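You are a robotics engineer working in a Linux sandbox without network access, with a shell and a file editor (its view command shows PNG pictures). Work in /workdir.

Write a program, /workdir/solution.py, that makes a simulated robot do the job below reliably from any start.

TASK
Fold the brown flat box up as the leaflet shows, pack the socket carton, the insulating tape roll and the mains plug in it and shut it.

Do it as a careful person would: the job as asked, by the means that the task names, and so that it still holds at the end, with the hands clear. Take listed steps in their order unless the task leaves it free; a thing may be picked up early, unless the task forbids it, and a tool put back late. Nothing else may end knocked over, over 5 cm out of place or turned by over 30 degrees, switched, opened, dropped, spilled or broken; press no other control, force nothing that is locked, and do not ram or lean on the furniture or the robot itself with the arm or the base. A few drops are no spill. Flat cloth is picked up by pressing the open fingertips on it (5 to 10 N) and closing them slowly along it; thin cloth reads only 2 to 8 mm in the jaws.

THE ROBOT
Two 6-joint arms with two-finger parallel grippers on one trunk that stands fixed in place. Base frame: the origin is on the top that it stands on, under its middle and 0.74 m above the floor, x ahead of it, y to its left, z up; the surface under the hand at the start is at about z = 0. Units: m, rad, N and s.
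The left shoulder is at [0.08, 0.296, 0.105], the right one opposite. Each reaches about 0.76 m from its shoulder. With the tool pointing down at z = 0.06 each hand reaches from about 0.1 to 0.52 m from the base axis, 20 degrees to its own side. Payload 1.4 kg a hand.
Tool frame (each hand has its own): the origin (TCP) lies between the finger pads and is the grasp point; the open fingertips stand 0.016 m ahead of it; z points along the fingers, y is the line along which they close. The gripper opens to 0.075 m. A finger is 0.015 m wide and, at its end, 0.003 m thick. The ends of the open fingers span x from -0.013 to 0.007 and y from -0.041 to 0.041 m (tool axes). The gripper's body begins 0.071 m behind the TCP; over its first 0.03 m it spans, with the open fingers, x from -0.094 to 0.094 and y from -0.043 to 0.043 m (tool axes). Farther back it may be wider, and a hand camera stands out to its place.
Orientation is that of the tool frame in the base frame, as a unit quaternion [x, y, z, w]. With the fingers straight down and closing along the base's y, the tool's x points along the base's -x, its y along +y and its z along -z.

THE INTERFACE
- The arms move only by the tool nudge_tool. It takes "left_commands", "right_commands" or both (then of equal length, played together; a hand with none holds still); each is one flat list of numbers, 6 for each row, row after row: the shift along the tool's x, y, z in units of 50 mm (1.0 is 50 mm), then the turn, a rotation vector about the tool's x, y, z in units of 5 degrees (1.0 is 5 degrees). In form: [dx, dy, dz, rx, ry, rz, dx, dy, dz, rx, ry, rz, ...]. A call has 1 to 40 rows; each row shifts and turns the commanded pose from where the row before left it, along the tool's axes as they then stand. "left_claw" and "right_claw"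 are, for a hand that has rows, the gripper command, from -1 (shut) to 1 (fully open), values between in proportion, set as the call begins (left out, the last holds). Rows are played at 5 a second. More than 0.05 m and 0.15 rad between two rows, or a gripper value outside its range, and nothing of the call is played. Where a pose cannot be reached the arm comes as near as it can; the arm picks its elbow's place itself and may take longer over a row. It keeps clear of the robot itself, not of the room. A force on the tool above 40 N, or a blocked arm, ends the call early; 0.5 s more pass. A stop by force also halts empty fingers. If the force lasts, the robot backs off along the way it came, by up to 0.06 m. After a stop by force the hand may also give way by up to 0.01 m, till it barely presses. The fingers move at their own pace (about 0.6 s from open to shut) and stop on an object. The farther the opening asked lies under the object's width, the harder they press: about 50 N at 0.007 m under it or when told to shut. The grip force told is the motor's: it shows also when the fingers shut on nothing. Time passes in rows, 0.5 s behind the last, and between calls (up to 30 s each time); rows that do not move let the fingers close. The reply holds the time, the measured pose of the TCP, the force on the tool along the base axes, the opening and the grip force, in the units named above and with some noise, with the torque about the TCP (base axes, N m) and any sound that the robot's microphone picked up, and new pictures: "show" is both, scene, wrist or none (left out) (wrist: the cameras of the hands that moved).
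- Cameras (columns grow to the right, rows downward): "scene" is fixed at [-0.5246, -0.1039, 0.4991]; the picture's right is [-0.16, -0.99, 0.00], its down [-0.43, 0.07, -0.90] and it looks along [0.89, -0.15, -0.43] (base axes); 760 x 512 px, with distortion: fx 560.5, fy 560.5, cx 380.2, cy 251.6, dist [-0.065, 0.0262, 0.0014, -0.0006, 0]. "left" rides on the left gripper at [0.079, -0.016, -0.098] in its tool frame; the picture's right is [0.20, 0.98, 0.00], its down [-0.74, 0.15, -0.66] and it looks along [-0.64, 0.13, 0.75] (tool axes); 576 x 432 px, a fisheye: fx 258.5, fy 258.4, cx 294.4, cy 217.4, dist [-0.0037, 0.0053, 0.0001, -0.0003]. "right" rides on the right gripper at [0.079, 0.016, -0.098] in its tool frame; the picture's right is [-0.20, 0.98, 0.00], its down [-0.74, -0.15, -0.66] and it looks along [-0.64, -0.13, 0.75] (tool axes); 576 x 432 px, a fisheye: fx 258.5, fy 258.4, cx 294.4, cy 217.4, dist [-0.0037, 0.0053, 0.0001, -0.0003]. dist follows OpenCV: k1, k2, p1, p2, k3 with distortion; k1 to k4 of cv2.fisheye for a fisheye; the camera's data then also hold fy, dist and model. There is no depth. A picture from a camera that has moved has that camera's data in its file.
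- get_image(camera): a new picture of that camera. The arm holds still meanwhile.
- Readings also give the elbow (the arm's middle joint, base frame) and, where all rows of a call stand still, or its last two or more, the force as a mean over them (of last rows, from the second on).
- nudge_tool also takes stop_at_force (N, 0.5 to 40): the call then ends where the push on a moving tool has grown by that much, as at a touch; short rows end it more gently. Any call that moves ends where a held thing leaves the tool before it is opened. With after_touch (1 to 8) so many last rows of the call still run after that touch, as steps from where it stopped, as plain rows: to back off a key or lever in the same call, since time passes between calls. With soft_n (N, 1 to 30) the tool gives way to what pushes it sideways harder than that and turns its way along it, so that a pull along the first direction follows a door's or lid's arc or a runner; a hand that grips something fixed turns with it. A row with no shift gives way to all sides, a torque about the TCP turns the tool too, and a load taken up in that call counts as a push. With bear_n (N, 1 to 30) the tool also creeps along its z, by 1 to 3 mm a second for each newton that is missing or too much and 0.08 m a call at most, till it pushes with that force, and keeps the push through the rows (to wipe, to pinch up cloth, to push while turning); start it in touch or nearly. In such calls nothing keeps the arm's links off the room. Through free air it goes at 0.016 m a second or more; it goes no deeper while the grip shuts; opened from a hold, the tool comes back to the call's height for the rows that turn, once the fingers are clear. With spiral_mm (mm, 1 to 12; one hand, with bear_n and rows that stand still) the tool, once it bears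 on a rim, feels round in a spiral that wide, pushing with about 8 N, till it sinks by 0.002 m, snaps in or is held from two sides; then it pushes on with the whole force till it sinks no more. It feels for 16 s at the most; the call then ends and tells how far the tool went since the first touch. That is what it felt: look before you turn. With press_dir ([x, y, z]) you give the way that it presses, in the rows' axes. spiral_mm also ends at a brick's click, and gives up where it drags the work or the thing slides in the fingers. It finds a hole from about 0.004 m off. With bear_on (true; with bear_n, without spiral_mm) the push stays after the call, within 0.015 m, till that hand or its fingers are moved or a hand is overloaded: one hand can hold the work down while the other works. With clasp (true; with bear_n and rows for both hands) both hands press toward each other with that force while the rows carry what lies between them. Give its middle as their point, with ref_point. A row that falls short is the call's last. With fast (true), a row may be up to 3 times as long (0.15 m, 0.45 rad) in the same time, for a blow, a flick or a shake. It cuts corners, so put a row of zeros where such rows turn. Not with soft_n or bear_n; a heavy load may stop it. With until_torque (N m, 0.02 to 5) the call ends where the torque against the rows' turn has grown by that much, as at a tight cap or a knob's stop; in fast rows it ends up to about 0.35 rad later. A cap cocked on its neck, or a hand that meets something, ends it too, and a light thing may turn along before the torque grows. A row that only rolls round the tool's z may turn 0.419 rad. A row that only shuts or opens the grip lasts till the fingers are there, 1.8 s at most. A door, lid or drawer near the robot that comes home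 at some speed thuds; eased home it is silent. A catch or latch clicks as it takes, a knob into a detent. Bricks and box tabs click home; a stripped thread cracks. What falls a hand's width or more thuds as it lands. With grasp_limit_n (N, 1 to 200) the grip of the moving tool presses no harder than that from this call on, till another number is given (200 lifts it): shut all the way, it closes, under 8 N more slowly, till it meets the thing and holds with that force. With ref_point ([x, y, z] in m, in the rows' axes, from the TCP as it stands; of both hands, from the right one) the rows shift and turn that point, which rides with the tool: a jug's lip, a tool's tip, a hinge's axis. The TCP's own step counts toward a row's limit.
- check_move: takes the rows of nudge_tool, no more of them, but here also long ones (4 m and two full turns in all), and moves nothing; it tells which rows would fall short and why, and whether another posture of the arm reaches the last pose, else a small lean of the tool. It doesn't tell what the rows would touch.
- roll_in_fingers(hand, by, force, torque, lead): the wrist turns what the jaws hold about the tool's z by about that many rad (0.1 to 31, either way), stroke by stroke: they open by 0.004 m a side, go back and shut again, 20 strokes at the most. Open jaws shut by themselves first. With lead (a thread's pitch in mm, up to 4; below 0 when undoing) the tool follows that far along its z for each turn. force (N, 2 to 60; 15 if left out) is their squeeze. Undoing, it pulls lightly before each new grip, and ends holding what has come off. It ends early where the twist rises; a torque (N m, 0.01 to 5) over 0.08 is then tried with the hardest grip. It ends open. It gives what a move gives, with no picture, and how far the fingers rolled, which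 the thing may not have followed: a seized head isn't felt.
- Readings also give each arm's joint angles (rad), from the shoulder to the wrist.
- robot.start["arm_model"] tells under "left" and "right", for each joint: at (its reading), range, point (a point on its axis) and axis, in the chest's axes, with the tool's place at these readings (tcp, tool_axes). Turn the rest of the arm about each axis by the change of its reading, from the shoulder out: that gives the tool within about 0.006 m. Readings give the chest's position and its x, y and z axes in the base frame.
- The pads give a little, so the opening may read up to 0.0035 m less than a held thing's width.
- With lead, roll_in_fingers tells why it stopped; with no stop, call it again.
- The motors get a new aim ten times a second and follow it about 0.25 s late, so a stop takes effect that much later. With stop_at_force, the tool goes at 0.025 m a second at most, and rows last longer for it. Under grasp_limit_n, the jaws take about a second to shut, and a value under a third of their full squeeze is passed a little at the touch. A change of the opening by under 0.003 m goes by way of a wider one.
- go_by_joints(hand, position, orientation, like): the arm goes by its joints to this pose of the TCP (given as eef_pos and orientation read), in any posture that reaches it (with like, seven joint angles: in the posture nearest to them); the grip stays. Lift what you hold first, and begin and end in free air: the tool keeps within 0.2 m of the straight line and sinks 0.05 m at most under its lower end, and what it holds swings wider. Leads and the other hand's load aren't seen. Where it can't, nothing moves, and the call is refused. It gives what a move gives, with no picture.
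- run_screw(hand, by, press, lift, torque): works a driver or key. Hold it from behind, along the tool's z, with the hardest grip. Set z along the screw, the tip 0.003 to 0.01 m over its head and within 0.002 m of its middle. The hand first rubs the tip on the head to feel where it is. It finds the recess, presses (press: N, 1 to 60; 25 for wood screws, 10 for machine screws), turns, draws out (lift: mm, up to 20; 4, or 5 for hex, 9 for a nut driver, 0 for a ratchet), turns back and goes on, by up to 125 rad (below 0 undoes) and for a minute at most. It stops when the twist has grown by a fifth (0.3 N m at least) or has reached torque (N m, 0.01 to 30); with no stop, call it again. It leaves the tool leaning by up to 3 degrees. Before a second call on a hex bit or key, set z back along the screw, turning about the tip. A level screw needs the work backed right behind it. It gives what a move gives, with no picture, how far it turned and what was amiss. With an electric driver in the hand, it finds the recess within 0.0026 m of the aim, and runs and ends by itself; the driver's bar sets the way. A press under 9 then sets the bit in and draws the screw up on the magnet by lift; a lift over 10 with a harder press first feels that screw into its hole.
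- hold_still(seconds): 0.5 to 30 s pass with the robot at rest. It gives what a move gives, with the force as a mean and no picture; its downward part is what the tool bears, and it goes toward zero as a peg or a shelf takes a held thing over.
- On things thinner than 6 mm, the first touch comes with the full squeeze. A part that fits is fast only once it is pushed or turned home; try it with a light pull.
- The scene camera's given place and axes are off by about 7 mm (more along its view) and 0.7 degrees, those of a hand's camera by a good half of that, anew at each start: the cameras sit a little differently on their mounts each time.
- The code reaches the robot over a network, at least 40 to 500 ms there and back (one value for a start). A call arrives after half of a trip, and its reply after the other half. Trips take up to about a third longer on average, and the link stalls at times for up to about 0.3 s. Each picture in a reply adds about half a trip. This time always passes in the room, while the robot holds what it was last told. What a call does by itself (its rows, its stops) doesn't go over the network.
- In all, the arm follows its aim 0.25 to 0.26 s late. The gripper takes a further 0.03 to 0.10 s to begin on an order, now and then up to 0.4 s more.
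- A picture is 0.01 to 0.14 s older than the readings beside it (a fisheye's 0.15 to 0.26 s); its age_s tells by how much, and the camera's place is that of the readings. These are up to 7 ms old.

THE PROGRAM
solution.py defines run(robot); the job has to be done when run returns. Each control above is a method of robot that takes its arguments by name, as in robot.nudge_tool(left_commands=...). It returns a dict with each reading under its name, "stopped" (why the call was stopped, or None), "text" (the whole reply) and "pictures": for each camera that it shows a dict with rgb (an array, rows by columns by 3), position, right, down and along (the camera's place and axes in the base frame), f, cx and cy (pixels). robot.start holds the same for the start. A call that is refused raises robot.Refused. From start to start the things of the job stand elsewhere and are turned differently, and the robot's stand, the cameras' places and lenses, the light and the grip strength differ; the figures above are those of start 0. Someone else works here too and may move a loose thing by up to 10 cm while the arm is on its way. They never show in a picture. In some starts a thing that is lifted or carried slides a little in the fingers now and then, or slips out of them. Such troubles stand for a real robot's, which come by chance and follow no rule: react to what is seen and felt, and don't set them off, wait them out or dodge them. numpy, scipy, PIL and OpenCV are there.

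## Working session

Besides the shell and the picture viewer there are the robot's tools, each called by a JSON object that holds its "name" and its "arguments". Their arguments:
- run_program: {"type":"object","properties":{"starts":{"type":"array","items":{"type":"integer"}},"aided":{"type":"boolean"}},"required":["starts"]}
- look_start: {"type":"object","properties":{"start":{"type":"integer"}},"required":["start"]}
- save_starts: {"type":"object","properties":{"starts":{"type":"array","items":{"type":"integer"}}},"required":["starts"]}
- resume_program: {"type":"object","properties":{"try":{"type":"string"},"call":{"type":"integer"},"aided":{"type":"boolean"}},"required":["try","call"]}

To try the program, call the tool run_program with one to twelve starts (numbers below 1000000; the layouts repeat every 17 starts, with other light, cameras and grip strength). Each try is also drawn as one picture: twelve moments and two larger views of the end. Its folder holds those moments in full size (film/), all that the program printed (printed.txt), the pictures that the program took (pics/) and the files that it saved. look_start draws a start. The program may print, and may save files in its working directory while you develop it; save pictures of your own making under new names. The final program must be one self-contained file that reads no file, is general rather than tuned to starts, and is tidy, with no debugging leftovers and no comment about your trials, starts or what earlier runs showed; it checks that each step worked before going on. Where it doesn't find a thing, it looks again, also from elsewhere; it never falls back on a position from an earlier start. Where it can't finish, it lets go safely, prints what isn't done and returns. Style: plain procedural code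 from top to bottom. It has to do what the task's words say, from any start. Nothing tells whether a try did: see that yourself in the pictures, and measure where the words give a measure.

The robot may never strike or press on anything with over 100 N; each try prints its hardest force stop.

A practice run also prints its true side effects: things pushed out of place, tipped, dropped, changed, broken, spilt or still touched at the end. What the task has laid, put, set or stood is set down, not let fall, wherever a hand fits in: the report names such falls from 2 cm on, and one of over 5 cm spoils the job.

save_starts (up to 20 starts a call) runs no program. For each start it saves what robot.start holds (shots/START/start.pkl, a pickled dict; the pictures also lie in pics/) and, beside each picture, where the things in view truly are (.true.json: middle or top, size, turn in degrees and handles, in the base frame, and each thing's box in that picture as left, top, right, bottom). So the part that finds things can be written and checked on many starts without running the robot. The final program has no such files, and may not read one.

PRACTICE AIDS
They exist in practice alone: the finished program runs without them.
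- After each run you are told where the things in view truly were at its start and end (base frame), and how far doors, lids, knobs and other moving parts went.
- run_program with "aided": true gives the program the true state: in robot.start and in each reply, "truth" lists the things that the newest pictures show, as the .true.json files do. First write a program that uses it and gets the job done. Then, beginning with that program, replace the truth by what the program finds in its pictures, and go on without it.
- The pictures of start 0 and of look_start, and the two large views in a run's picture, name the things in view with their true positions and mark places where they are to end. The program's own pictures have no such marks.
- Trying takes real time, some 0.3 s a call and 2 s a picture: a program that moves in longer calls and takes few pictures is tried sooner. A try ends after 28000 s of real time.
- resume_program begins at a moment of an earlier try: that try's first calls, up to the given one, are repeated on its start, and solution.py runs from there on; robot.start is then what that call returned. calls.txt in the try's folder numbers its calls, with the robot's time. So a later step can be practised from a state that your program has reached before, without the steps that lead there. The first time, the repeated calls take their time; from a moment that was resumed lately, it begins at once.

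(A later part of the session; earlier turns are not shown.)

```bash
cd /workdir; for s in 8 9 10 11; do echo "== $s"; ./sec 074_start$s 'crease_front|lock_front\\(0' 140 | grep -v "^   ~" | grep -vE " (push|under|slid|back|lift|pinch|\(34,|\(52,|\(75,) " | head -19; done
```

```text
== 8
MARK crease_front(0,) 195 t 509.0
210 72 l[-12 -81 -1.2] F[-5 5 23] o0.1 r[-4 -121 23.2] F[0 -1 15] o2.0 | wt=29 iw=41  
219 (97, 38) r[-6 -84 23.1] F[0 -8 5] o2.1 | wt=101 iw=32 off [1. 3. 1.] 
224 41 l[-11 33 -5.7] F[-3 7 24] o0.1 r[-4 -89 56.7] F[2 -4 -5] o2.1 | fw=36 wt=59 iw=16  
227 creased l[-11 33 -5.7] F[-3 9 24] o0.1 r[-14 -97 86.2] F[-2 0 -3] o24.0 | fw=15 iw=18  
232 fit [ 291.8 -129.4   16.3] err [-1.6 -2.7 -0.1] fw=16(15) wt=57(60) iw=25(18)
MARK lock_front(0,) 232 t 599.6
235 in l[-14 34 -7.9] F[-2 10 28] o0.1 r[-0 -83 29.1] F[1 -1 3] o62.0 |  off [3. 2. 0.] 
236 90 r[1 -46 50.2] F[4 -8 -1] o62.1 | fw=70 off [3. 1. 0.] 
237 26 r[1 -54 36.5] F[-3 -6 1] o39.6 | Ls=89 Rs=89 Lf=92 Rf=92 fw=66 wt=5 iw=115 off [3. 1. 1.] 
238 3 r[3 -47 30.5] F[-0 -5 10] o37.8 | Ls=92 Rs=92 Lf=98 Rf=98 fw=83 wt=-2 iw=125 off [3. 1. 1.] 
245 fit [ 293.6 -132.1   16.3] err [-1.9 -2.5 -1.1] fw=33(40) wt=74(21) iw=21(68)
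== 9
MARK crease_front(0,) 183 t 460.4
198 72 l[-15 -79 -1.2] F[-4 6 23] o0.2 r[-4 -121 22.7] F[-1 -2 16] o2.0 | iw=40 off [1. 3. 0.] 
207 (97, 38) r[-7 -85 22.5] F[-1 -8 4] o2.0 | wt=105 iw=30 off [0. 3. 1.] 
212 41 l[-17 37 -5.7] F[-2 9 25] o0.2 r[-5 -88 56.4] F[-7 -5 -5] o2.0 | fw=38 wt=59 iw=14  
215 creased l[-17 36 -5.6] F[-2 8 24] o0.2 r[-16 -98 84.6] F[-3 -3 -4] o24.0 | fw=15 wt=62 iw=17  
220 fit [ 289.9 -126.7   16.7] err [-1.7 -2.  -0.1] fw=18(15) wt=58(62) iw=21(17)
MARK lock_front(0,) 220 t 547.7
223 in l[-15 37 -7.8] F[-2 10 28] o0.2 r[-2 -81 28.9] F[2 -1 2] o61.5 |   
224 90 r[-0 -46 49.4] F[2 -7 0] o61.9 | Rf=86 fw=71  
225 26 r[0 -54 35.5] F[2 -7 2] o39.4 | Ls=88 Rs=88 Lf=91 Rf=90 fw=67 wt=-4 iw=121  
226 3 r[1 -49 29.3] F[-3 -5 10] o38.4 | Ls=92 Rs=92 Lf=97 Rf=96 fw=81 wt=-1 iw=125  
233 fit [ 291.5 -129.    17.1] err [-0.1 -3.3  0.3] fw=35(39) wt=62(20) iw=28(69)
== 10
MARK crease_front(0,) 211 t 471.2
223 72 l[-10 -81 -2.0] F[-5 5 22] o0.0 r[-4 -120 20.1] F[-1 -1 14] o2.3 | wt=27 iw=44  
232 (97, 38) r[-5 -88 23.0] F[1 -10 2] o2.1 | wt=100 iw=31 off [3. 1. 1.] 
237 41 l[-10 35 -5.7] F[-3 10 25] o0.0 r[-3 -89 56.0] F[-7 -5 -6] o2.1 | fw=42 wt=55 iw=15 off [ 4. -1.  1.] 
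240 creased l[-10 34 -5.6] F[-2 10 23] o0.0 r[-8 -93 86.3] F[-0 -0 -3] o24.0 | fw=17 wt=59 iw=18 off [ 5. -2.  1.] 
245 fit [ 292.  -128.2   16.7] err [-3.3 -3.1 -0.4] fw=18(17) wt=51(59) iw=28(18)
MARK lock_front(0,) 245 t 545.1
248 in l[-10 32 -6.7] F[-2 12 29] o0.0 r[3 -84 26.6] F[0 -1 2] o62.3 | fw=8 off [ 5. -1.  0.] 
249 90 r[3 -49 41.1] F[6 -10 -5] o62.9 | Rs=83 Rf=84 fw=63 off [ 5. -1.  0.] 
250 26 r[3 -54 28.3] F[4 -8 -0] o42.0 | Lf=95 fw=66 wt=-1 iw=107 off [ 5. -2.  0.] 
251 3 r[4 -54 20.4] F[-1 -4 4] o41.2 | Ls=89 Rs=86 Lf=99 Rf=88 fw=76 wt=7 iw=110 off [ 5. -2.  0.] 
258 fit [ 295.4 -133.8   17. ] err [-3.  -1.7 -0. ] fw=34(36) wt=30(25) iw=58(60)
== 11
MARK crease_front(0,) 192 t 401.3
207 72 l[-12 -78 -1.0] F[-3 8 23] o0.0 r[-5 -120 21.7] F[-3 -2 13] o2.5 | wt=29 iw=42 off [2. 3. 1.] 
216 (97, 38) r[-5 -87 21.6] F[5 -6 3] o2.1 | fw=-0 wt=104 iw=30  
221 41 l[-13 36 -5.6] F[-3 9 24] o0.0 r[-5 -89 56.7] F[-6 -4 -5] o2.1 | fw=39 wt=57 iw=14  
224 creased l[-13 35 -5.6] F[-2 8 24] o0.0 r[-14 -95 83.6] F[-1 -2 -4] o24.1 | fw=16 wt=61 iw=17 off [ 3. -1.  1.] 
229 fit [ 289.6 -126.5   15.9] err [-2.1 -0.7 -0.5] fw=18(16) wt=40(61) iw=39(17)
MARK lock_front(0,) 229 t 475.9
232 in l[-15 38 -7.6] F[-1 9 28] o0.0 r[0 -82 28.7] F[1 0 1] o61.6 |  off [ 3. -0.  1.] 
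233 90 r[2 -46 47.4] F[-4 -6 -3] o62.2 | fw=72 off [ 3. -0.  1.] 
234 26 r[2 -55 33.8] F[4 -8 -0] o39.9 | Ls=89 Rs=89 Lf=92 Rf=92 fw=66 wt=6 iw=112 off [ 3. -0.  1.] 
235 3 r[3 -49 27.4] F[2 -5 8] o38.1 | Ls=92 Rs=92 Lf=98 Rf=98 fw=82 wt=-1 iw=124 off [ 3. -0.  1.] 
242 fit [ 291.6 -130.2   16.1] err [-1.1 -2.4 -0.4] fw=39(38) wt=40(23) iw=49(66)
```

```bash
cd /workdir && wc -l src/*.py && cat src/70_tray.py
```

```text
   94 src/10_geometry.py
  195 src/20_arms.py
   98 src/30_cameras.py
  185 src/40_blank.py
   55 src/50_model.py
  109 src/55_fit.py
   88 src/60_items.py
  171 src/65_carry.py
  279 src/70_tray.py
   87 src/75_lid.py
  130 src/80_pack.py
   71 src/85_job.py
 1562 total
# ---------------------------------------------------------------- sides and ears
# The box lies with its lid toward the robot, so each end of it faces one arm.

FRONT_PLACE = (280, -38, 0)
HAND_AT = {1: "left", -1: "right"}
EARS = {(1, -1): "right front ear", (1, 1): "right back ear", (-1, -1): "left front ear", (-1, 1): "left back ear"}


def hold_down(hand, point, along, camera_side, force):
    point = np.array(point, float)
    travel({hand: [at_box(hand, point + 70 * Z, along, camera_side)]}, {hand: 0})
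    move({hand: [at_box(hand, point + 2 * Z, along, camera_side),
                 at_box(hand, point, along, camera_side, force=-force * Z)]}, 60)


def at_side(end, angle, out, above, force=(0, 0, 0), push=0):
    """The lower fingertip so far out from a side's crease and above its underside."""
    name = END[end] + "side"
    panel = panel_poses({name: angle})[name]
    along = leaning(-end * X, np.interp(angle, [60, 140], [68, 45]))
    return at_box(HAND_AT[end], apply(panel, [end * (91.5 + out), 0, above]), along, Y, 34,
                  force=np.multiply(force, (-end, 1, 1)) + push * panel[:3, 2])


def fold_side(end, attempt):
    """Push on a flat side's edge and lift it by friction; then get under it and bend it well past upright."""
    hand, name, push = HAND_AT[end], END[end] + "side", 15 + 2 * attempt
    travel({hand: [at_side(end, 0, 60, 70)]}, {hand: 34})
    hold_down(OTHER[hand], [-15 * end, 0, 4], leaning(end * X, 25), Y, push + 7)
    move({hand: [at_side(end, 0, 56, 6)]})
    if state["box"][name] < 15 or attempt % 2:
        move({hand: [at_side(end, 0, 52, 2.7, (0, 0, -2.5)), at_side(end, 0, 45.5, 2.7, (2, 0, -2)),
                     at_side(end, 0, 45.5, 2.7, (push, 0, -2))]}, 40)
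        ANG("push", hand)
        move({hand: [at_side(end, angle, 45.5, 2, force) for angle, force in
                     ((10, (push, 0, 2)), (25, (0.9 * push, 0, 2)), (45, (6, 0, 0)), (60, (3, 0, 0)))]}, 60)
        ANG("lift", hand)
        move({hand: [at_side(end, 45, 45.5, 2), at_side(end, 30, 58, 2), at_side(end, 0, 52, 6)]}, 60)
    move({hand: [at_side(end, 0, 36, 5)] + [at_side(end, angle, 35, -1.5, push=force) for angle, force in
                                            ((30, 0), (60, 3), (90, 3), (115, 4), (148, 7))]}, 60)
    ANG("top", hand)
    wait(25)
    move({hand: [at_side(end, angle, 35, -2) for angle in np.linspace(140, 55, 6)]}, 60)
    rise(*HANDS)
    state["box"][name] = 84
    look({name: 90})
    return state["box"][name] > 60


def at_ear(end, way, angle, behind, push=0):
    """The fingertips behind an ear; way is -1 for the front ear and 1 for the back ear."""
    panel = panel_poses({EARS[end, way]: angle, END[end] + "side": 90})[EARS[end, way]]
    along = [-end * np.interp(angle, [20, 90, 145], [0.65 - 0.2 * way, 0.45, 0.25]), -way * angle / 400, -1]
    camera_side = [end, -np.interp(angle, [60, 140], [1, 0]) * (way > 0), 0]
    return at_box(HAND_AT[end], apply(panel, [end * 100, way * 100, -behind]), along, camera_side,
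                  force=push * panel[:3, 2])


def fold_ear(end, way):
    """Sweep an ear round well past the right angle to which it springs back."""
    hand, start = HAND_AT[end], at_ear(end, way, 0, 20)
    travel({hand: [shift(65 * Z) @ start]}, {hand: 0})
    hold_down(OTHER[hand], [-30 * end, -92 * way, 4], leaning(end * X, 30), -end * X, 18)
    move({hand: [start] + [at_ear(end, way, angle, 6, 3) for angle in (25, 50, 75, 100, 120, 144)]}, 70)
    wait(8)
    ANG("ear", *HANDS)
    way_back = [at_ear(end, way, angle, 8) for angle in (120, 95, 75)]
    move({hand: way_back + [shift(65 * Z) @ way_back[-1], shift(65 * Z) @ start]})
    rise(OTHER[hand])
    state["box"][EARS[end, way]] = 86


def fold_ears(attempt):
    for ear, name in EARS.items():
        if state["box"][name] < 70:
            fold_ear(*ear)
    look({**dict.fromkeys(EARS.values(), 90), "left side": 12, "right side": 12})
    return all(state["box"][name] >= 70 for name in EARS.values())


def slide_box(hand, grip, goal):
    """Slide the box to a place with a hand that holds it; grip is the hand's pose in the box frame."""
    change = change_of_place(box_place(), np.array(goal))
    path = [on_table(*box_place() + part * change) @ shift(Z) @ grip for part in np.linspace(0, 1, 7)]
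    move({hand: path}, 70)
    catch_up({hand: path[-1]})
    frame = true_pose(hand) @ inv(grip)
    state["box"].update(x=frame[0, 3], y=frame[1, 3], yaw=heading(frame[:3, 0]))


def box_is_at(place):
    return np.all(np.abs(change_of_place(box_place(), np.array(place))) < (15, 20, 7))


def turn_box(attempt):
    """Take the box by an upright side and slide it round till its front faces the right arm."""
    grip = aim([93, -5, 20], leaning(-Y, 25), Y)
    travel({"left": [box_frame() @ shift(55 * Z) @ grip], "right": [rest_pose("right")]}, {"left": 34})
    move({"left": [box_frame() @ grip]})
    if set_jaws("left", 0) > 0.9:
        slide_box("left", grip, FRONT_PLACE)
    ANG("slid", "left")
    set_jaws("left", 34)
    rise("left", height=80)
    look()
    return box_is_at(FRONT_PLACE)


# ---------------------------------------------------------------- the front wall
# From here on the front wall faces the right arm and the lid the left arm.

FRONT = ("front wall", "wall top", "inner wall")
ROLL_PLACE = (290, -125, 16)


def hook():
    return state["box"]["wall top"] + state["box"]["inner wall"]


def at_edge(bend, out, above, force=(0, 0, 0), opening=34):
    """The lower right fingertip so far out from the wall top's crease and above the card's underside."""
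    point = apply(panel_poses({"wall top": bend})["inner wall"], [-8, -106.5 - out, above])
    return at_box("right", point, leaning(Y, 68), -X, opening, -Y, force)


def at_inner(angles, force=(0, 0, 0), back=0):
    """The right hand pinching the inner wall from its free edge."""
    panel = box_frame() @ panel_poses(dict(zip(FRONT, angles)))["inner wall"]
    return pressing("right", panel @ aim([-6, -133 - back, 1.5], Y + 0.2 * X, -X), box_frame()[:3, :3] @ force)


def at_floor(y, z, force=0, lean=42, pull=0):
    return at_box("left", [-12, y, z], leaning(-Y, lean), -X, force=(0, pull, -force))


def hold_floor(y, force=22, lean=42):
    move({"left": [at_floor(y, 65, 0, lean), at_floor(y, 6, 0, lean), at_floor(y, 4, force, lean, 0.2 * force)]})


def get_under_edge(push):
    """Lift the flat inner wall's edge by friction, so that it stays a little up, and slip a finger under it."""
    for _ in range(2):
        move({"right": [at_edge(0, 60, 6)]})
        move({"right": [at_edge(0, 56, 2.7, (0, 0, -2.5)), at_edge(0, 49.5, 2.7, (0, 2, -2)),
                        at_edge(0, 49.5, 2.7, (0, push - 1, -2))]}, 40)
        ANG("push", *HANDS)
        if (inv(at_edge(0, 49.5, 2.7)) @ true_pose("right"))[2, 3] > 12:
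            break
        move({"right": [at_edge(bend, 49.5, 2, force) for bend, force in
                        ((9, (0, push, 2)), (26, (0, push, 2.5)), (50, (0, 10, 0)))]}, 60)
        ANG("lift", "right")
        move({"right": [at_edge(24, 49.5, 2), at_edge(12, 62, 2)]}, 60)
    else:
        move({"right": [at_edge(0, 59, 4), at_edge(0, 45, 2.5), at_edge(0, 30, 3.5)]}, 60)
    move({"right": [at_edge(25, 28, -2)]}, 60)
    ANG("under", "right")


def bend_hook():
    """Bend the three creases one after the other; the side toward which the hand pulls decides which one gives."""
    move({"right": [at_inner((0, *bends), (0, -5, -15)) for bends in ((32, 10), (32, 10), (28, 44))]}, 60)
    ANG("72", *HANDS)
    move({"right": [at_inner((0, 24, 26))]})
    rise("left")
    slide_box("right", inv(box_frame()) @ at_inner((0, 24, 26)), ROLL_PLACE)
    ANG("slid", "right")
    hold_floor(160)
    for bends, push, down in (((34, 32), 11, 2), ((52, 38), 11, 2), ((75, 38), 10, 4), ((97, 38), 10, 6)):
        move({"right": [at_inner((0, *bends), (0, push, -down))] * 2, "left": [at_floor(160, 4, 22, pull=4 - 0.6 * push)]}, 60)
        ANG(str(bends), "right")
    wait(5)
    move({"right": [at_inner((0, 56, 26))]}, 60)
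    ANG("back", "right")
    rise("left")
    hold_floor(30, 26, 50)
    move({"right": [at_inner((wall, 50, 20), (0, 3 * sin(wall), 3 * cos(wall))) for wall in (20, 41)]}, 60)
    ANG("41", *HANDS)
    move({"right": [at_inner((20, 55, 24))]}, 60)
    state["box"].update(zip(FRONT, (18, 55, 24)))


def crease_front(attempt):
    """Pinch the inner wall and bend it over, so that the front wall stays a little up, with a hook at its top."""
    travel({"right": [at_edge(0, 62, 70)], "left": [at_floor(-82, 75, 0, 52)]}, {"right": 34, "left": 0})
    hold_floor(-82, 22 + attempt, 52)
    start = (0, max(hook() - 8, 34), 8)
    if hook() < 28:
        get_under_edge(15 + attempt)
    else:
        move({"right": [at_inner(start, back=40)]})
    move({"right": [at_inner(start)] * 3}, 60, {"right": 24})
    if set_jaws("right", 0) > 0.9:
        ANG("pinch", "right")
        bend_hook()
    set_jaws("right", 24)
    move({"right": [true_pose("right") @ shift(-45 * Z)]})
    ANG("creased", *HANDS)
    rise(*HANDS, height=100)
    look(dict.fromkeys(FRONT, 50))
    return hook() > 62


def at_wall(out, opening, angle=90, lean=0, push=0, down=0, x=0):
    """The right hand astride the front wall, its outer fingertip at the wall's outside so far from the crease."""
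    point = apply(panel_poses({"front wall": angle})["front wall"], [x, -60 - out, 0])
    return at_box("right", point, leaning(Y, lean), -X, max(opening, 10), -Y, (0, push, -down))


def holds_wall():
    return 6 < read_opening("right") < 11


def roll_front():
    """Push the front wall upright with one finger; then roll the inner wall down over the ears with the other."""
    start = max(state["box"]["front wall"] - 12, 8)
    way_in = [at_wall(45, 62, start, lean) @ shift(-back * Z) for lean, back in ((32, 52), (42, 0))]
    above = at_height(at_wall(80, 62, start, 15), 110)
    travel({"right": [above, way_in[0]], "left": [at_floor(28, 100)]}, {"right": 62, "left": 0})
    hold_floor(28, 26, 40)
    move({"right": way_in[1:]})
    ANG("in", *HANDS)
    move({"right": [at_wall(37, 62, angle, 43, 10 - angle / 20, 1) for angle in np.linspace(start + 14, 90, 5)]}, 60)
    ANG("90", "right")
    move({"right": [goal_pose("right")] * 2 + [at_wall(35, 37, 90, 42, 5), at_wall(34, 37, 90, 26, 5, 3)]}, 60, {"right": 37})
    ANG("26", "right")
    move({"right": [at_wall(32, 30, 90, 14, 4, 7), at_wall(26, 30, 90, 3, 2, 9)]}, 40, {"right": 30})
    ANG("3", "right")
    for down in (16, 24):
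        if 31 < true_pose("right")[2, 3] < 43:
            move({"right": [at_wall(22, 30, push=2, down=down)] * 3}, 40)
            ANG("down", "right")
    if true_pose("right")[2, 3] > 33 or read_opening("right") > 37:
        return False
    for opening, down in ((23, 8), (16, 5), (0, 3), (0, 3)):
        move({"right": [at_wall(22, opening, down=down)] * 3}, 40, {"right": opening})
        ANG("roll", "right")
    return holds_wall()


def seat_tabs():
    """Drag the squeezing fingers down the double wall; then press on its top till both tabs have clicked in."""
    set_jaws("right", 13)
    move({"right": [at_wall(25, 11)]}, 60)
    set_jaws("right", 7)
    ANG("soft %.0f" % state["reply"]["right_grasp_force"], "right")
    move({"right": [at_wall(out, 0, down=30) for out in (25, 15)]}, 40)
    ANG("milk", "right")
    move({"right": [true_pose("right")]}, 60)
    wall = true_pose("right")
    set_jaws("right", 16)
    for along, inward in ((0, 2), (40, 2), (-40, 2), (0, 0)):
        rise("right", height=62)
        if state["clicks"] >= 2 or set_jaws("right", 2) > 4:
            return
        above = at_height(shift(box_frame()[:3, :3] @ [along, inward, 0]) @ wall, 58)
        move({"right": [above]})
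        catch_up({"right": above}, 1.5)
        top = at_height(goal_pose("right"), 49)
        move({"right": [pressing("right", top, -force * Z) for force in (0, 6)]}, 40)
        if true_pose("right")[2, 3] > 42:
            move({"right": [pressing("right", top, -force * Z) for force in (15, 28, 28)]}, 40)
        ANG("press", "right")


def lock_front(attempt):
    """Roll the front wall over the ears and press it home. Two clicks tell that its tabs are in."""
    if state["box"]["front wall"] < 78:
        state["clicks"] = 0
    if roll_front():
        seat_tabs()
    locked = state["clicks"] >= 2
    move({"right": [true_pose("right")] * 4}, jaws={"right": 26 if locked else 60})
    rise("right", height=105)
    rise("left", height=100)
    state["box"].update(zip(FRONT, (90, 82, 97) if locked else (60, 70, 50)))
    look(None if locked else dict.fromkeys(FRONT, 60))
    return locked
```

```bash
cd /workdir && cat src/10_geometry.py src/20_arms.py src/50_model.py src/85_job.py; cat mk; cat dev/e4.py
```

```text
"""Fold a flat mailer box, pack three things in it and shut it.

Lengths are in millimetres and angles in degrees, except joint angles (radians).
A pose is a 4 x 4 matrix. The pose of a hand has its origin between the fingertips.
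"""
from contextlib import suppress
from itertools import product

import cv2
import numpy as np
from numpy.linalg import inv, norm
from scipy.optimize import least_squares
from scipy.spatial.transform import Rotation

X, Y, Z = np.eye(3)


class GiveUp(Exception):
    """A step could not be done."""


# ---------------------------------------------------------------- geometry

def cos(deg):
    return np.cos(np.radians(deg))


def sin(deg):
    return np.sin(np.radians(deg))


def wrap(deg):
    return (deg + 180) % 360 - 180


def heading(v):
    return np.degrees(np.arctan2(v[1], v[0]))


def unit(v):
    v = np.asarray(v, float)
    return v / (norm(v, axis=-1, keepdims=True) + 1e-12)


def shift(v):
    pose = np.eye(4)
    pose[:3, 3] = v
    return pose


def turn(axis, deg, about=(0, 0, 0)):
    x, y, z = axis
    cross = np.array([[0, -z, y], [z, 0, -x], [-y, x, 0]])
    pose = np.eye(4)
    pose[:3, :3] += sin(deg) * cross + (1 - cos(deg)) * cross @ cross
    pose[:3, 3] = about - pose[:3, :3] @ about
    return pose


def on_table(x, y, yaw):
    return shift([x, y, 0]) @ turn(Z, yaw)


def apply(pose, points):
    return np.asarray(points, float) @ pose[:3, :3].T + pose[:3, 3]


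def from_vector(v):
    """The pose of a shift and a rotation vector."""
    return shift(v[:3]) @ turn(unit(v[3:]), norm(v[3:]))


def to_vector(pose):
    return np.r_[pose[:3, 3], np.degrees(Rotation.from_matrix(pose[:3, :3]).as_rotvec())]


def leaning(toward, deg):
    """The direction of fingers that point down and, by so many degrees, toward somewhere."""
    return sin(deg) * unit(toward) - cos(deg) * Z


def at_height(pose, z):
    return shift((z - pose[2, 3]) * Z) @ pose


def aim(point, along, camera_side):
    """The pose at a point with z along the fingers and x toward the hand camera's side."""
    z = unit(along)
    y = unit(np.cross(z, camera_side))
    pose = shift(point)
    pose[:3, :3] = np.c_[np.cross(y, z), y, z]
    return pose


# ---------------------------------------------------------------- the arms

HANDS = ("left", "right")
SIGN = {"left": 1, "right": -1}
OTHER = {"left": "right", "right": "left"}
SHOULDER = {hand: np.array([60.0, 300 * SIGN[hand], 105]) for hand in HANDS}
UPPER_ARM, FOREARM, WRIST, HAND_LENGTH, CRANK, TIP = 264, 252.2, 74, 182.3, 44, 16
ELBOW_KINK = 0.2401
JOINT_LOW = np.array([-2.583, -1.535, 0.035, -1.535, 0.035, -2.059])
JOINT_HIGH = np.array([2.583, 2.059, 3.054, 1.535, 3.106, 2.059])
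JOINT_STIFFNESS = np.array([80e3, 80e3, 80e3, 40e3, 10e3, 10e3])
OPEN = 75

state = {}


def forward(hand, q):
    """The hand's pose at these joint angles, and a point on and the axis of each joint."""
    m = -SIGN[hand]
    a = np.degrees(q)
    base = shift(SHOULDER[hand]) @ turn(Z, m * a[0])
    shoulder = base @ shift(20 * X) @ turn(Y, a[1])
    elbow = shoulder @ shift(UPPER_ARM * Z) @ turn(Y, np.degrees(q[2] - ELBOW_KINK))
    wrist = elbow @ shift(FOREARM * Z) @ turn(Y, np.degrees(q[3] + ELBOW_KINK))
    palm = wrist @ shift(WRIST * Z) @ turn(X, m * (a[4] - 90)) @ turn(Z, m * a[5])
    points = np.array([link[:3, 3] for link in (base, shoulder, elbow, wrist, palm, palm)])
    axes = np.array([m * Z, base[:3, 1], base[:3, 1], base[:3, 1], m * wrist[:3, 0], m * palm[:3, 2]])
    return palm @ shift([CRANK, 0, HAND_LENGTH]), points, axes


def inverse(hand, pose):
    """The joint angles for a pose, and how far they keep from their limits."""
    m = -SIGN[hand]
    palm = apply(pose, [-CRANK, 0, -HAND_LENGTH]) - SHOULDER[hand]
    local = turn(Z, -heading(palm)) @ pose
    pitch = np.arctan2(local[0, 2], local[2, 2]) % (2 * np.pi)
    side = -np.arcsin(np.clip(local[1, 2], -1, 1))
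    roll = np.arctan2(local[1, 0], local[1, 1])
    out, up = norm(palm[:2]) - 20 - WRIST * np.sin(pitch), palm[2] - WRIST * np.cos(pitch)
    stretch = (out**2 + up**2 - UPPER_ARM**2 - FOREARM**2) / (2 * UPPER_ARM * FOREARM)
    bend = np.arccos(np.clip(stretch, -1, 1))
    lift = np.arctan2(out, up) - np.arctan2(FOREARM * np.sin(bend), UPPER_ARM + FOREARM * np.cos(bend))
    q = np.array([m * np.radians(heading(palm)), lift, bend + ELBOW_KINK,
                  pitch - lift - bend - ELBOW_KINK, np.pi / 2 + m * side, m * roll])
    return q, min(np.min(q - JOINT_LOW), np.min(JOINT_HIGH - q), 0.97 - stretch)


def ask(control, **arguments):
    """Use one of the robot's controls; keep its readings and count the clicks that it heard."""
    reply = getattr(state["robot"], control)(**arguments)
    state["reply"] = {**state["reply"], **reply}
    state["clicks"] += str(reply.get("heard")).count("click")
    return reply


def read_pose(hand):
    pose = shift(1000 * np.array(state["reply"][hand + "_eef_pos"]))
    pose[:3, :3] = Rotation.from_quat(state["reply"][hand + "_orientation"]).as_matrix()
    return pose @ shift(TIP * Z)


def read_opening(hand):
    return 1000 * state["reply"][hand + "_opening"]


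def base_error(hand, errors):
    return shift(SHOULDER[hand]) @ from_vector(errors[hand]["base"]) @ shift(-SHOULDER[hand])


def calibrated(hand, q, errors):
    """Where the hand truly is when the motors read these joint angles."""
    return base_error(hand, errors) @ forward(hand, q + errors[hand]["joints"])[0]


def command_for(hand, pose):
    """What the motors must be told for the hand to be truly at this pose."""
    q = inverse(hand, inv(base_error(hand, state["errors"])) @ pose)[0]
    return forward(hand, q - state["errors"][hand]["joints"])[0]


def true_pose(hand):
    return calibrated(hand, inverse(hand, read_pose(hand))[0], state["errors"])


def goal_pose(hand):
    return calibrated(hand, inverse(hand, state["command"][hand])[0], state["errors"])


def pressing(hand, pose, force):
    """The pose to command so that the soft arm, stopped at this pose, pushes with this force."""
    q = inverse(hand, pose)[0]
    _, points, axes = forward(hand, q)
    return forward(hand, q + np.cross(axes, pose[:3, 3] - points) @ force / JOINT_STIFFNESS)[0]


def play(paths, jaws=None):
    """Send true poses, one for each row; tell whether all of them were played."""
    for first in range(0, max(map(len, paths.values())), 40):
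        order, commands = {}, dict(state["command"])
        for hand, path in paths.items():
            rows = []
            for pose in path[first:first + 40]:
                command = command_for(hand, pose)
                step = shift(TIP * Z) @ inv(commands[hand]) @ command @ shift(-TIP * Z)
                rows += (to_vector(step) / [50, 50, 50, 5, 5, 5]).tolist()
                commands[hand] = command
            order[hand + "_commands"] = rows
            if jaws and hand in jaws and first == 0:
                order[hand + "_claw"] = float(2 * jaws[hand] / OPEN - 1)
        reply = ask("nudge_tool", **order)
        state["command"] = commands
        halted = [hand for hand in HANDS if reply["stopped"] or any(hand + " hand out of" in key for key in reply)]
        for hand in halted:
            state["command"][hand] = read_pose(hand)
            state["adrift"].add(hand)
        if halted:
            return False
    return True


def straight(hand, start, end, part):
    return start @ from_vector(part * to_vector(inv(start) @ end))


def swung(hand, start, end, part):
    """Between two poses by the joints, with the height changing evenly."""
    pose = forward(hand, (1 - part) * inverse(hand, start)[0] + part * inverse(hand, end)[0])[0]
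    return at_height(pose, (1 - part) * start[2, 3] + part * end[2, 3])


def move(goals, speed=100, jaws=None, between=straight):
    """Take each hand through its list of poses, at about this speed in mm/s."""
    paths = {hand: [goal_pose(hand)] for hand in goals}
    for k in range(max(map(len, goals.values()))):
        legs = {hand: (paths[hand][-1], poses[min(k, len(poses) - 1)]) for hand, poses in goals.items()}
        rows = 1
        for hand, leg in legs.items():
            marks = [between(hand, *leg, part) for part in np.linspace(0, 1, 5)]
            steps = 4 * np.array([to_vector(inv(a) @ b) for a, b in zip(marks, marks[1:])])
            rows = max(rows, norm(steps[:, :3], axis=1).max() * 5 / speed, norm(steps[:, 3:], axis=1).max() / 7)
        rows = int(np.ceil(rows))
        for hand, leg in legs.items():
            paths[hand] += [between(hand, *leg, (i + 1) / rows) for i in range(rows)]
    return play({hand: path[1:] for hand, path in paths.items()}, jaws)


def travel(goals, jaws=None):
    """Take hands through free air. After a stop, tie the command to a known pose again."""
    move(goals, 190, jaws, swung)
    for hand in sorted(state["adrift"] & set(goals)):
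        command = command_for(hand, goals[hand][-1])
        try:
            reply = ask("go_by_joints", hand=hand, position=(apply(command, -TIP * Z) / 1000).tolist(),
                        orientation=Rotation.from_matrix(command[:3, :3]).as_quat().tolist(),
                        like=np.insert(inverse(hand, command)[0], 2, 0).tolist())
        except state["robot"].Refused as refusal:
            DEBUG("   refused", refusal)
            continue
        state["command"][hand] = read_pose(hand) if reply["stopped"] else command
        if not reply["stopped"]:
            state["adrift"].remove(hand)
        wait(0.6)
    return not state["adrift"] & set(goals)


def catch_up(goals, slack=3):
    """Add to the command what the soft arms still lag behind these poses along the table."""
    for _ in range(2):
        lags = {hand: (pose - true_pose(hand))[:3, 3] * (1, 1, 0) for hand, pose in goals.items()}
        if slack < max(map(norm, lags.values())) < 40:
            move({hand: [shift(lag) @ goal_pose(hand)] * 2 for hand, lag in lags.items()}, 60)


def rise(*hands, height=70):
    """Take the push off, then lift the hands straight up."""
    move({hand: [true_pose(hand), at_height(true_pose(hand), max(height, true_pose(hand)[2, 3]))] for hand in hands})


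def set_jaws(hand, opening):
    play({hand: [goal_pose(hand)] * 4}, {hand: opening})
    return read_opening(hand)


def wait(seconds):
    ask("hold_still", seconds=seconds)


def reachable(hand, pose):
    """Whether the joints allow the pose and the arm keeps clear of its own base and the pole."""
    corners = apply(pose, [[0, 0, 0], [95, 0, -120], [-90, 0, -80], [-CRANK, 0, -HAND_LENGTH]])[:, :2]
    arm = np.linspace(SHOULDER[hand][:2], corners[-1], 12)
    clear = min(norm(corners - arm[0], axis=1).min(), norm(corners, axis=1).min(), norm(arm, axis=1).min() + 20) > 100
    return clear and inverse(hand, pose)[1] > 0.03 and inverse(hand, command_for(hand, pose))[1] > 0.03


# ---------------------------------------------------------------- the box as hinged panels
# Box frame: origin under the middle of the floor, x toward the right side, y toward the lid.
# A panel: its parent, a point on its hinge, the hinge's axis and its outline on the flat blank.

def strip(near, far, near_half, far_half):
    return [(-near_half, near), (near_half, near), (far_half, far), (-far_half, far)]


PANELS = {
    "floor": (None, (0, 0), X, strip(-61.5, 61.5, 91.5, 91.5)),
    "front wall": ("floor", (0, -61.5), -X, strip(-61.5, -106.5, 91.5, 91.5)),
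    "wall top": ("front wall", (0, -106.5), -X, strip(-106.5, -113.5, 89.5, 89.5)),
    "inner wall": ("wall top", (0, -113.5), -X, strip(-113.5, -156, 89.5, 87)),
    "back wall": ("floor", (0, 61.5), X, strip(61.5, 106.5, 91.5, 91.5)),
    "lid": ("back wall", (0, 106.5), X, strip(106.5, 220, 87.5, 87.5)),
    "flap": ("lid", (0, 220), X, strip(220, 258, 83, 71)),
}
PLACE = ("x", "y", "yaw")
END = {1: "right ", -1: "left "}
for end, prefix in END.items():
    for part, parent, hinge, axis, corners in (
            ("side", "floor", (91.5, 0), -end * Y, [(91.5, -58.5), (137, -58.5), (137, 58.5), (91.5, 58.5)]),
            ("front ear", prefix + "side", (0, -58.3), -X,
             [(94.5, -58.3), (94.5, -115.7), (125, -115.7), (135.5, -96), (135.5, -58.3)]),
            ("back ear", prefix + "side", (0, 58.3), X,
             [(94.5, 58.3), (135.3, 58.3), (135.1, 93), (125, 112.2), (94.5, 112.2)]),
            ("wing", "lid", (86, 0), -end * Y,
             [(86, 112.2), (100.5, 120), (113, 133), (124.4, 155), (124.4, 200.5), (86, 215.6)])):
        PANELS[prefix + part] = (parent, (end * hinge[0], hinge[1]), axis, [(end * x, y) for x, y in corners])


def panel_poses(angles):
    """For each panel, what takes its points from the flat blank to the box folded by these angles."""
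    poses = {None: np.eye(4)}
    for name, (parent, hinge, axis, _) in PANELS.items():
        poses[name] = poses[parent] @ turn(axis, angles.get(name, 0), (*hinge, 1.5))
    return poses


def box_place():
    return np.array([state["box"][key] for key in PLACE])


def box_frame():
    return on_table(*box_place())


def at_box(hand, point, along, camera_side, opening=0, finger=-Z, force=(0, 0, 0)):
    """A pose given in the box frame. With open jaws, the point is the tip of the finger on the named side."""
    pose = aim(point, along, camera_side)
    pose = box_frame() @ pose @ shift(-np.sign(pose[:3, 1] @ finger) * opening / 2 * Y)
    CHECK(hand, pose, opening)
    return pressing(hand, pose, box_frame()[:3, :3] @ force)




# ---------------------------------------------------------------- the job

def prepare(attempt):
    """Calibrate on the flat box, clear the space between the arms and slide the box there."""
    views = survey()
    for name in SOLIDS:
        find_item(name, views)
    state["table"] = bare_table(views)
    make_room()
    bring_blank()
    state["table"] |= bare_table(survey())
    return box_is_at(FLAT_PLACE)


STEPS = [
    ("laying the flat box between the arms", prepare),
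    ("folding the right side", fold_side, 1),
    ("folding the left side", fold_side, -1),
    ("folding the ears", fold_ears),
    ("turning the box", turn_box),
    ("creasing the front wall", crease_front),
    ("locking the front wall", lock_front),
    ("raising the back wall", raise_lid),
    *((f"folding the {name}", fold_tab, name) for name in TABS),
    ("turning the box for packing", present_box),
    ("packing the three things", pack),
    ("shutting the box", shut),
]


def begin(robot):
    state.update(robot=robot, reply=robot.start, adrift=set(HANDS), errors=unpack_errors(np.zeros(42)),
                 clicks=0, sightings=[], places=[], items={}, box=dict.fromkeys(PANELS, 0.0))
    state["command"] = {hand: read_pose(hand) for hand in HANDS}


def let_go():
    """Take all push off, open the fingers and bring each hand back to rest."""
    for hand in HANDS:
        with suppress(state["robot"].Refused):
            move({hand: [true_pose(hand)]})
            set_jaws(hand, min(read_opening(hand) + 18, OPEN))
            rise(hand, height=130)
    for hand in HANDS:
        with suppress(state["robot"].Refused):
            rest(hand)


def do_step(step, arguments):
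    """Try a step until its own check passes."""
    for attempt in range(5):
        try:
            if step(*arguments, attempt):
                return True
        except (GiveUp, state["robot"].Refused) as trouble:
            print("Trouble:", trouble)
            let_go()
    return False


def run(robot):
    begin(robot)
    for index, (_, step, *arguments) in enumerate(STEPS):
        if not do_step(step, arguments):
            let_go()
            print("Not done:", "; ".join(text for text, *_ in STEPS[index:]))
            return
    rest(*HANDS)
    print("The box is folded, packed and shut.")
#!/bin/bash
# usage: ./mk exp_file [mark.pkl]
cd /workdir
cat src/[1-8]*.py dev/dbg.py > solution.py
[ -n "$2" ] && echo "BLOB = '$(base64 -w0 $2)'" >> solution.py
cat $1 >> solution.py
python3 -m py_compile solution.py
LAST=6;TRIES=1
```

```bash
cd /workdir && for s in 8 9 10 11; do echo == $s; ./sec 074_start$s 'lock_front' 200 | head -22; done; cat sec; ls dev
```

```text
== 8
MARK lock_front(0,) 232 t 599.6
235 in l[-14 34 -7.9] F[-2 10 28] o0.1 r[-0 -83 29.1] F[1 -1 3] o62.0 |  off [3. 2. 0.] 
236 90 r[1 -46 50.2] F[4 -8 -1] o62.1 | fw=70 off [3. 1. 0.] 
237 26 r[1 -54 36.5] F[-3 -6 1] o39.6 | Ls=89 Rs=89 Lf=92 Rf=92 fw=66 wt=5 iw=115 off [3. 1. 1.] 
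238 3 r[3 -47 30.5] F[-0 -5 10] o37.8 | Ls=92 Rs=92 Lf=98 Rf=98 fw=83 wt=-2 iw=125 off [3. 1. 1.] 
245 fit [ 293.6 -132.1   16.3] err [-1.9 -2.5 -1.1] fw=33(40) wt=74(21) iw=21(68)
MARK lock_front(1,) 245 t 632.0
248 in l[-14 35 -7.8] F[-2 10 29] o0.1 r[1 -82 36.4] F[3 -2 2] o61.8 | Ls=82 Rs=84 Lf=86 Rf=85 fw=40 wt=21 iw=68  
249 90 r[2 -41 50.7] F[2 -7 -2] o62.2 | Lf=88 Rf=88 fw=82  
250 26 r[1 -43 41.4] F[-2 -3 1] o37.2 | Lf=93 Rf=93 fw=91 wt=29  
251 3 r[0 -47 24.8] F[-0 -3 5] o30.3 | Ls=84 Lf=89 Rf=89 fw=88 wt=39 iw=99  
   ! 252 [('stopped', 'stopped in row 3 (right hand): the held thing left the tool; the commanded pose is now the measured one'), ('stopped in row 3 (right hand)', 'the held thing left the tool; the c
252 roll r[-0 -51 23.6] F[-7 -2 0] o25.8 | Ls=86 Rs=86 wt=48 off [3. 0. 1.] 
   ! 253 [('stopped', 'stopped in row 2 (right hand): the held thing left the tool; the commanded pose is now the measured one'), ('stopped in row 2 (right hand)', 'the held thing left the tool; the c
253 roll r[1 -53 23.3] F[5 1 0] o16.3 | wt=54 iw=109 off [1. 4. 1.] 
254 roll r[1 -54 22.7] F[2 1 5] o8.5 | fw=90 wt=60 iw=119 off [1. 7. 0.] tilt 1
255 roll r[1 -54 22.7] F[3 0 3] o8.5 |  off [1. 6. 0.] tilt 1
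258 soft 38 r[0 -56 23.1] F[1 -0 0] o8.4 |  off [1. 3. 0.] 
259 milk r[-3 -57 18.8] F[4 1 28] o8.4 | wt=62 iw=118 off [1. 3. 0.] tilt 1
   ! 262 [('stopped', 'stopped in row 4 (right hand): the held thing left the tool; the commanded pose is now the measured one'), ('stopped in row 4 (right hand)', 'the held thing left the tool; the c
274 fit [ 293.4 -133.3   16.3] err [-1.1 -1.6 -0.1] fw=49(52) wt=57(28) iw=45(69)
MARK lock_front(2,) 274 t 691.3
== 9
MARK lock_front(0,) 220 t 547.7
223 in l[-15 37 -7.8] F[-2 10 28] o0.2 r[-2 -81 28.9] F[2 -1 2] o61.5 |   
224 90 r[-0 -46 49.4] F[2 -7 0] o61.9 | Rf=86 fw=71  
225 26 r[0 -54 35.5] F[2 -7 2] o39.4 | Ls=88 Rs=88 Lf=91 Rf=90 fw=67 wt=-4 iw=121  
226 3 r[1 -49 29.3] F[-3 -5 10] o38.4 | Ls=92 Rs=92 Lf=97 Rf=96 fw=81 wt=-1 iw=125  
233 fit [ 291.5 -129.    17.1] err [-0.1 -3.3  0.3] fw=35(39) wt=62(20) iw=28(69)
MARK lock_front(1,) 233 t 579.1
236 in l[-15 38 -7.7] F[-2 9 28] o0.2 r[-1 -79 38.0] F[-1 3 1] o61.7 | Ls=83 Rs=84 Lf=86 Rf=85 fw=39 wt=20 iw=69  
237 90 r[-0 -41 51.2] F[2 -6 -2] o62.5 | Lf=88 Rf=88 fw=81  
238 26 r[-0 -44 42.5] F[2 -2 -1] o37.4 | Lf=92 Rf=92 fw=91 wt=26  
239 3 r[-4 -46 24.2] F[-2 -4 4] o32.9 | Lf=89 Rf=89 fw=88 wt=40 iw=96  
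   ! 240 [('stopped', 'stopped in row 4 (right hand): the held thing left the tool; the commanded pose is now the measured one'), ('stopped in row 4 (right hand)', 'the held thing left the tool; the c
240 roll r[-5 -51 20.3] F[0 -0 1] o22.8 | Ls=86 Rs=86 wt=47 iw=107  
241 roll r[-4 -54 18.6] F[-6 -0 1] o16.5 | wt=54 iw=112 off [ 0.  3. -0.] 
242 roll r[-4 -56 18.1] F[1 1 1] o8.6 | fw=91 wt=60 iw=120 off [ 0.  4. -0.] 
243 roll r[-4 -56 18.1] F[0 1 1] o8.6 | Rs=88 off [ 0.  4. -0.] 
246 soft 26 r[-3 -59 21.5] F[0 -0 0] o8.6 |   
247 milk r[-6 -60 17.0] F[3 -0 28] o8.7 | Ls=88  
262 fit [ 296.8 -136.1   16.7] err [-1.  -1.5 -0.1] fw=45(52) wt=63(27) iw=38(70)
MARK lock_front(2,) 262 t 637.3
265 in l[-15 37 -7.6] F[-1 12 29] o0.2 r[-0 -75 46.4] F[1 -0 2] o61.7 | Ls=83 Rs=84 Lf=86 Rf=85 fw=52 wt=27 iw=70  
266 90 r[1 -38 55.1] F[5 -8 0] o61.9 | Lf=92 Rf=92 fw=91  
== 10
MARK lock_front(0,) 245 t 545.1
248 in l[-10 32 -6.7] F[-2 12 29] o0.0 r[3 -84 26.6] F[0 -1 2] o62.3 | fw=8 off [ 5. -1.  0.] 
249 90 r[3 -49 41.1] F[6 -10 -5] o62.9 | Rs=83 Rf=84 fw=63 off [ 5. -1.  0.] 
250 26 r[3 -54 28.3] F[4 -8 -0] o42.0 | Lf=95 fw=66 wt=-1 iw=107 off [ 5. -2.  0.] 
251 3 r[4 -54 20.4] F[-1 -4 4] o41.2 | Ls=89 Rs=86 Lf=99 Rf=88 fw=76 wt=7 iw=110 off [ 5. -2.  0.] 
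258 fit [ 295.4 -133.8   17. ] err [-3.  -1.7 -0. ] fw=34(36) wt=30(25) iw=58(60)
MARK lock_front(1,) 258 t 572.8
261 in l[-11 33 -7.7] F[-2 9 28] o0.0 r[3 -79 37.7] F[-0 0 2] o62.2 | Ls=82 Rs=84 Lf=82 Rf=82 fw=34 wt=25 iw=60 off [ 5. -3.  0.] 
262 90 r[3 -44 48.5] F[6 -11 -3] o62.8 | Ls=80 Rs=82 Lf=89 Rf=89 fw=87 off [ 6. -3.  0.] 
263 26 r[4 -49 40.5] F[5 -7 2] o36.8 | Lf=94 Rf=96 fw=91 wt=29 iw=69 off [ 6. -3.  0.] 
   ! 264 [('stopped', 'stopped in row 5 (right hand): the held thing left the tool; the commanded pose is now the measured one'), ('stopped in row 5 (right hand)', 'the held thing left the tool; the c
264 3 r[5 -53 41.0] F[-0 -0 2] o30.3 | Ls=82 Lf=89 Rf=89 fw=87 wt=31 iw=84 off [ 5. -2.  0.] 
265 down r[2 -50 24.1] F[3 -4 17] o31.0 | Ls=84 Rs=84 Lf=92 Rf=92 fw=91 wt=39 iw=99 off [ 5. -2.  0.] 
266 roll r[2 -54 20.3] F[1 -1 7] o23.8 | Ls=86 Rs=86 wt=47 iw=104 off [ 5. -1.  0.] 
   ! 267 [('stopped', 'stopped in row 3 (right hand): the held thing left the tool; the commanded pose is now the measured one'), ('stopped in row 3 (right hand)', 'the held thing left the tool; the c
267 roll r[1 -60 21.1] F[-2 -2 -0] o20.0 | Lf=90 Rf=90 fw=89 wt=56 off [ 6. -3.  0.] 
268 roll r[1 -59 20.3] F[2 0 1] o8.9 | Ls=88 Rs=88 fw=90 wt=63 iw=117 off [3. 2. 1.] 
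269 roll r[1 -59 20.3] F[1 -0 1] o8.9 |  off [3. 2. 1.] 
272 soft 25 r[1 -58 22.7] F[1 0 -1] o8.9 |  off [3. 2. 0.] tilt 1
273 milk r[-2 -58 16.8] F[4 -1 28] o8.8 | wt=64  
   ~ 278 brown flat box [0.291, -0.144, 0.024] -> [0.29, -0.136, 0.002] 
288 fit [ 299.7 -139.6   17.6] err [-2.7 -2.5 -0.5] fw=47(52) wt=63(29) iw=40(68)
== 11
MARK lock_front(0,) 229 t 475.9
232 in l[-15 38 -7.6] F[-1 9 28] o0.0 r[0 -82 28.7] F[1 0 1] o61.6 |  off [ 3. -0.  1.] 
233 90 r[2 -46 47.4] F[-4 -6 -3] o62.2 | fw=72 off [ 3. -0.  1.] 
234 26 r[2 -55 33.8] F[4 -8 -0] o39.9 | Ls=89 Rs=89 Lf=92 Rf=92 fw=66 wt=6 iw=112 off [ 3. -0.  1.] 
235 3 r[3 -49 27.4] F[2 -5 8] o38.1 | Ls=92 Rs=92 Lf=98 Rf=98 fw=82 wt=-1 iw=124 off [ 3. -0.  1.] 
242 fit [ 291.6 -130.2   16.1] err [-1.1 -2.4 -0.4] fw=39(38) wt=40(23) iw=49(66)
MARK lock_front(1,) 242 t 502.1
245 in l[-14 38 -7.0] F[-3 9 27] o0.0 r[-0 -77 40.8] F[2 -3 1] o62.4 | Ls=82 Rs=84 Lf=84 Rf=86 fw=38 wt=23 iw=66  
246 90 r[2 -39 53.4] F[7 -8 1] o62.7 | Lf=88 Rf=89 fw=85  
247 26 r[2 -43 42.0] F[4 -5 2] o36.9 | Lf=94 Rf=93 fw=91 wt=29  
   ! 248 [('stopped', 'stopped in row 5 (right hand): the held thing left the tool; the commanded pose is now the measured one'), ('stopped in row 5 (right hand)', 'the held thing left the tool; the c
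248 3 r[2 -46 37.5] F[-0 -0 1] o30.3 | Lf=89 Rf=89 fw=88 wt=32 iw=90 off [1. 3. 0.] 
249 down r[-0 -44 22.1] F[2 -3 14] o30.9 | Ls=84 fw=89 wt=38 iw=102 off [1. 3. 0.] 
250 roll r[-1 -50 20.4] F[2 -0 7] o23.6 | Rs=86 wt=44 iw=108  
   ! 251 [('stopped', 'stopped in row 3 (right hand): the held thing left the tool; the commanded pose is now the measured one'), ('stopped in row 3 (right hand)', 'the held thing left the tool; the c
251 roll r[-1 -52 20.6] F[-0 -1 0] o16.4 | Ls=88 Rs=88 wt=55 iw=110 off [0. 4. 0.] 
252 roll r[-1 -56 19.6] F[1 1 0] o8.5 | wt=61 iw=119 off [0. 3. 0.] 
253 roll r[-1 -57 19.6] F[1 1 2] o8.5 |  off [0. 3. 0.] 
256 soft 21 r[-1 -57 22.2] F[1 0 1] o8.6 | wt=62  
257 milk r[-6 -58 14.2] F[4 0 28] o9.1 | iw=116  
272 fit [ 293.3 -140.3   16.1] err [-1.4 -3.5 -0.4] fw=53(52) wt=56(30) iw=42(68)
MARK lock_front(2,) 272 t 550.1
#!/bin/bash
# sec RUNDIR 'step regex' : log lines of that step
awk -v p="$2" '/^MARK [a-z_]*\(/{on=($0~p)} on' /workdir/runs/$1/log.txt | cut -c1-${3:-170}
base0.py
base1.py
base2.py
blank.npy
clear.py
col.py
crops.py
d1.py
d2.py
d3.py
dbg.py
dbg_old.py
dry.py
e1.py
e2.py
e3.py
e4.py
ed.py
errfit.py
errfit2.py
exp.py
exp1.py
exp_lift.py
exp_views.py
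kin.py
last
lib.py
plans.py
plans2.py
pnp.py
pv.py
sight.pkl
src_old
steps.py
t1.py
t10.py
t11.py
t12.py
t2.py
t20.py
t3.py
t4.py
t5.py
t6.py
t7.py
t8.py
t9.py
tools.py
track.py
```

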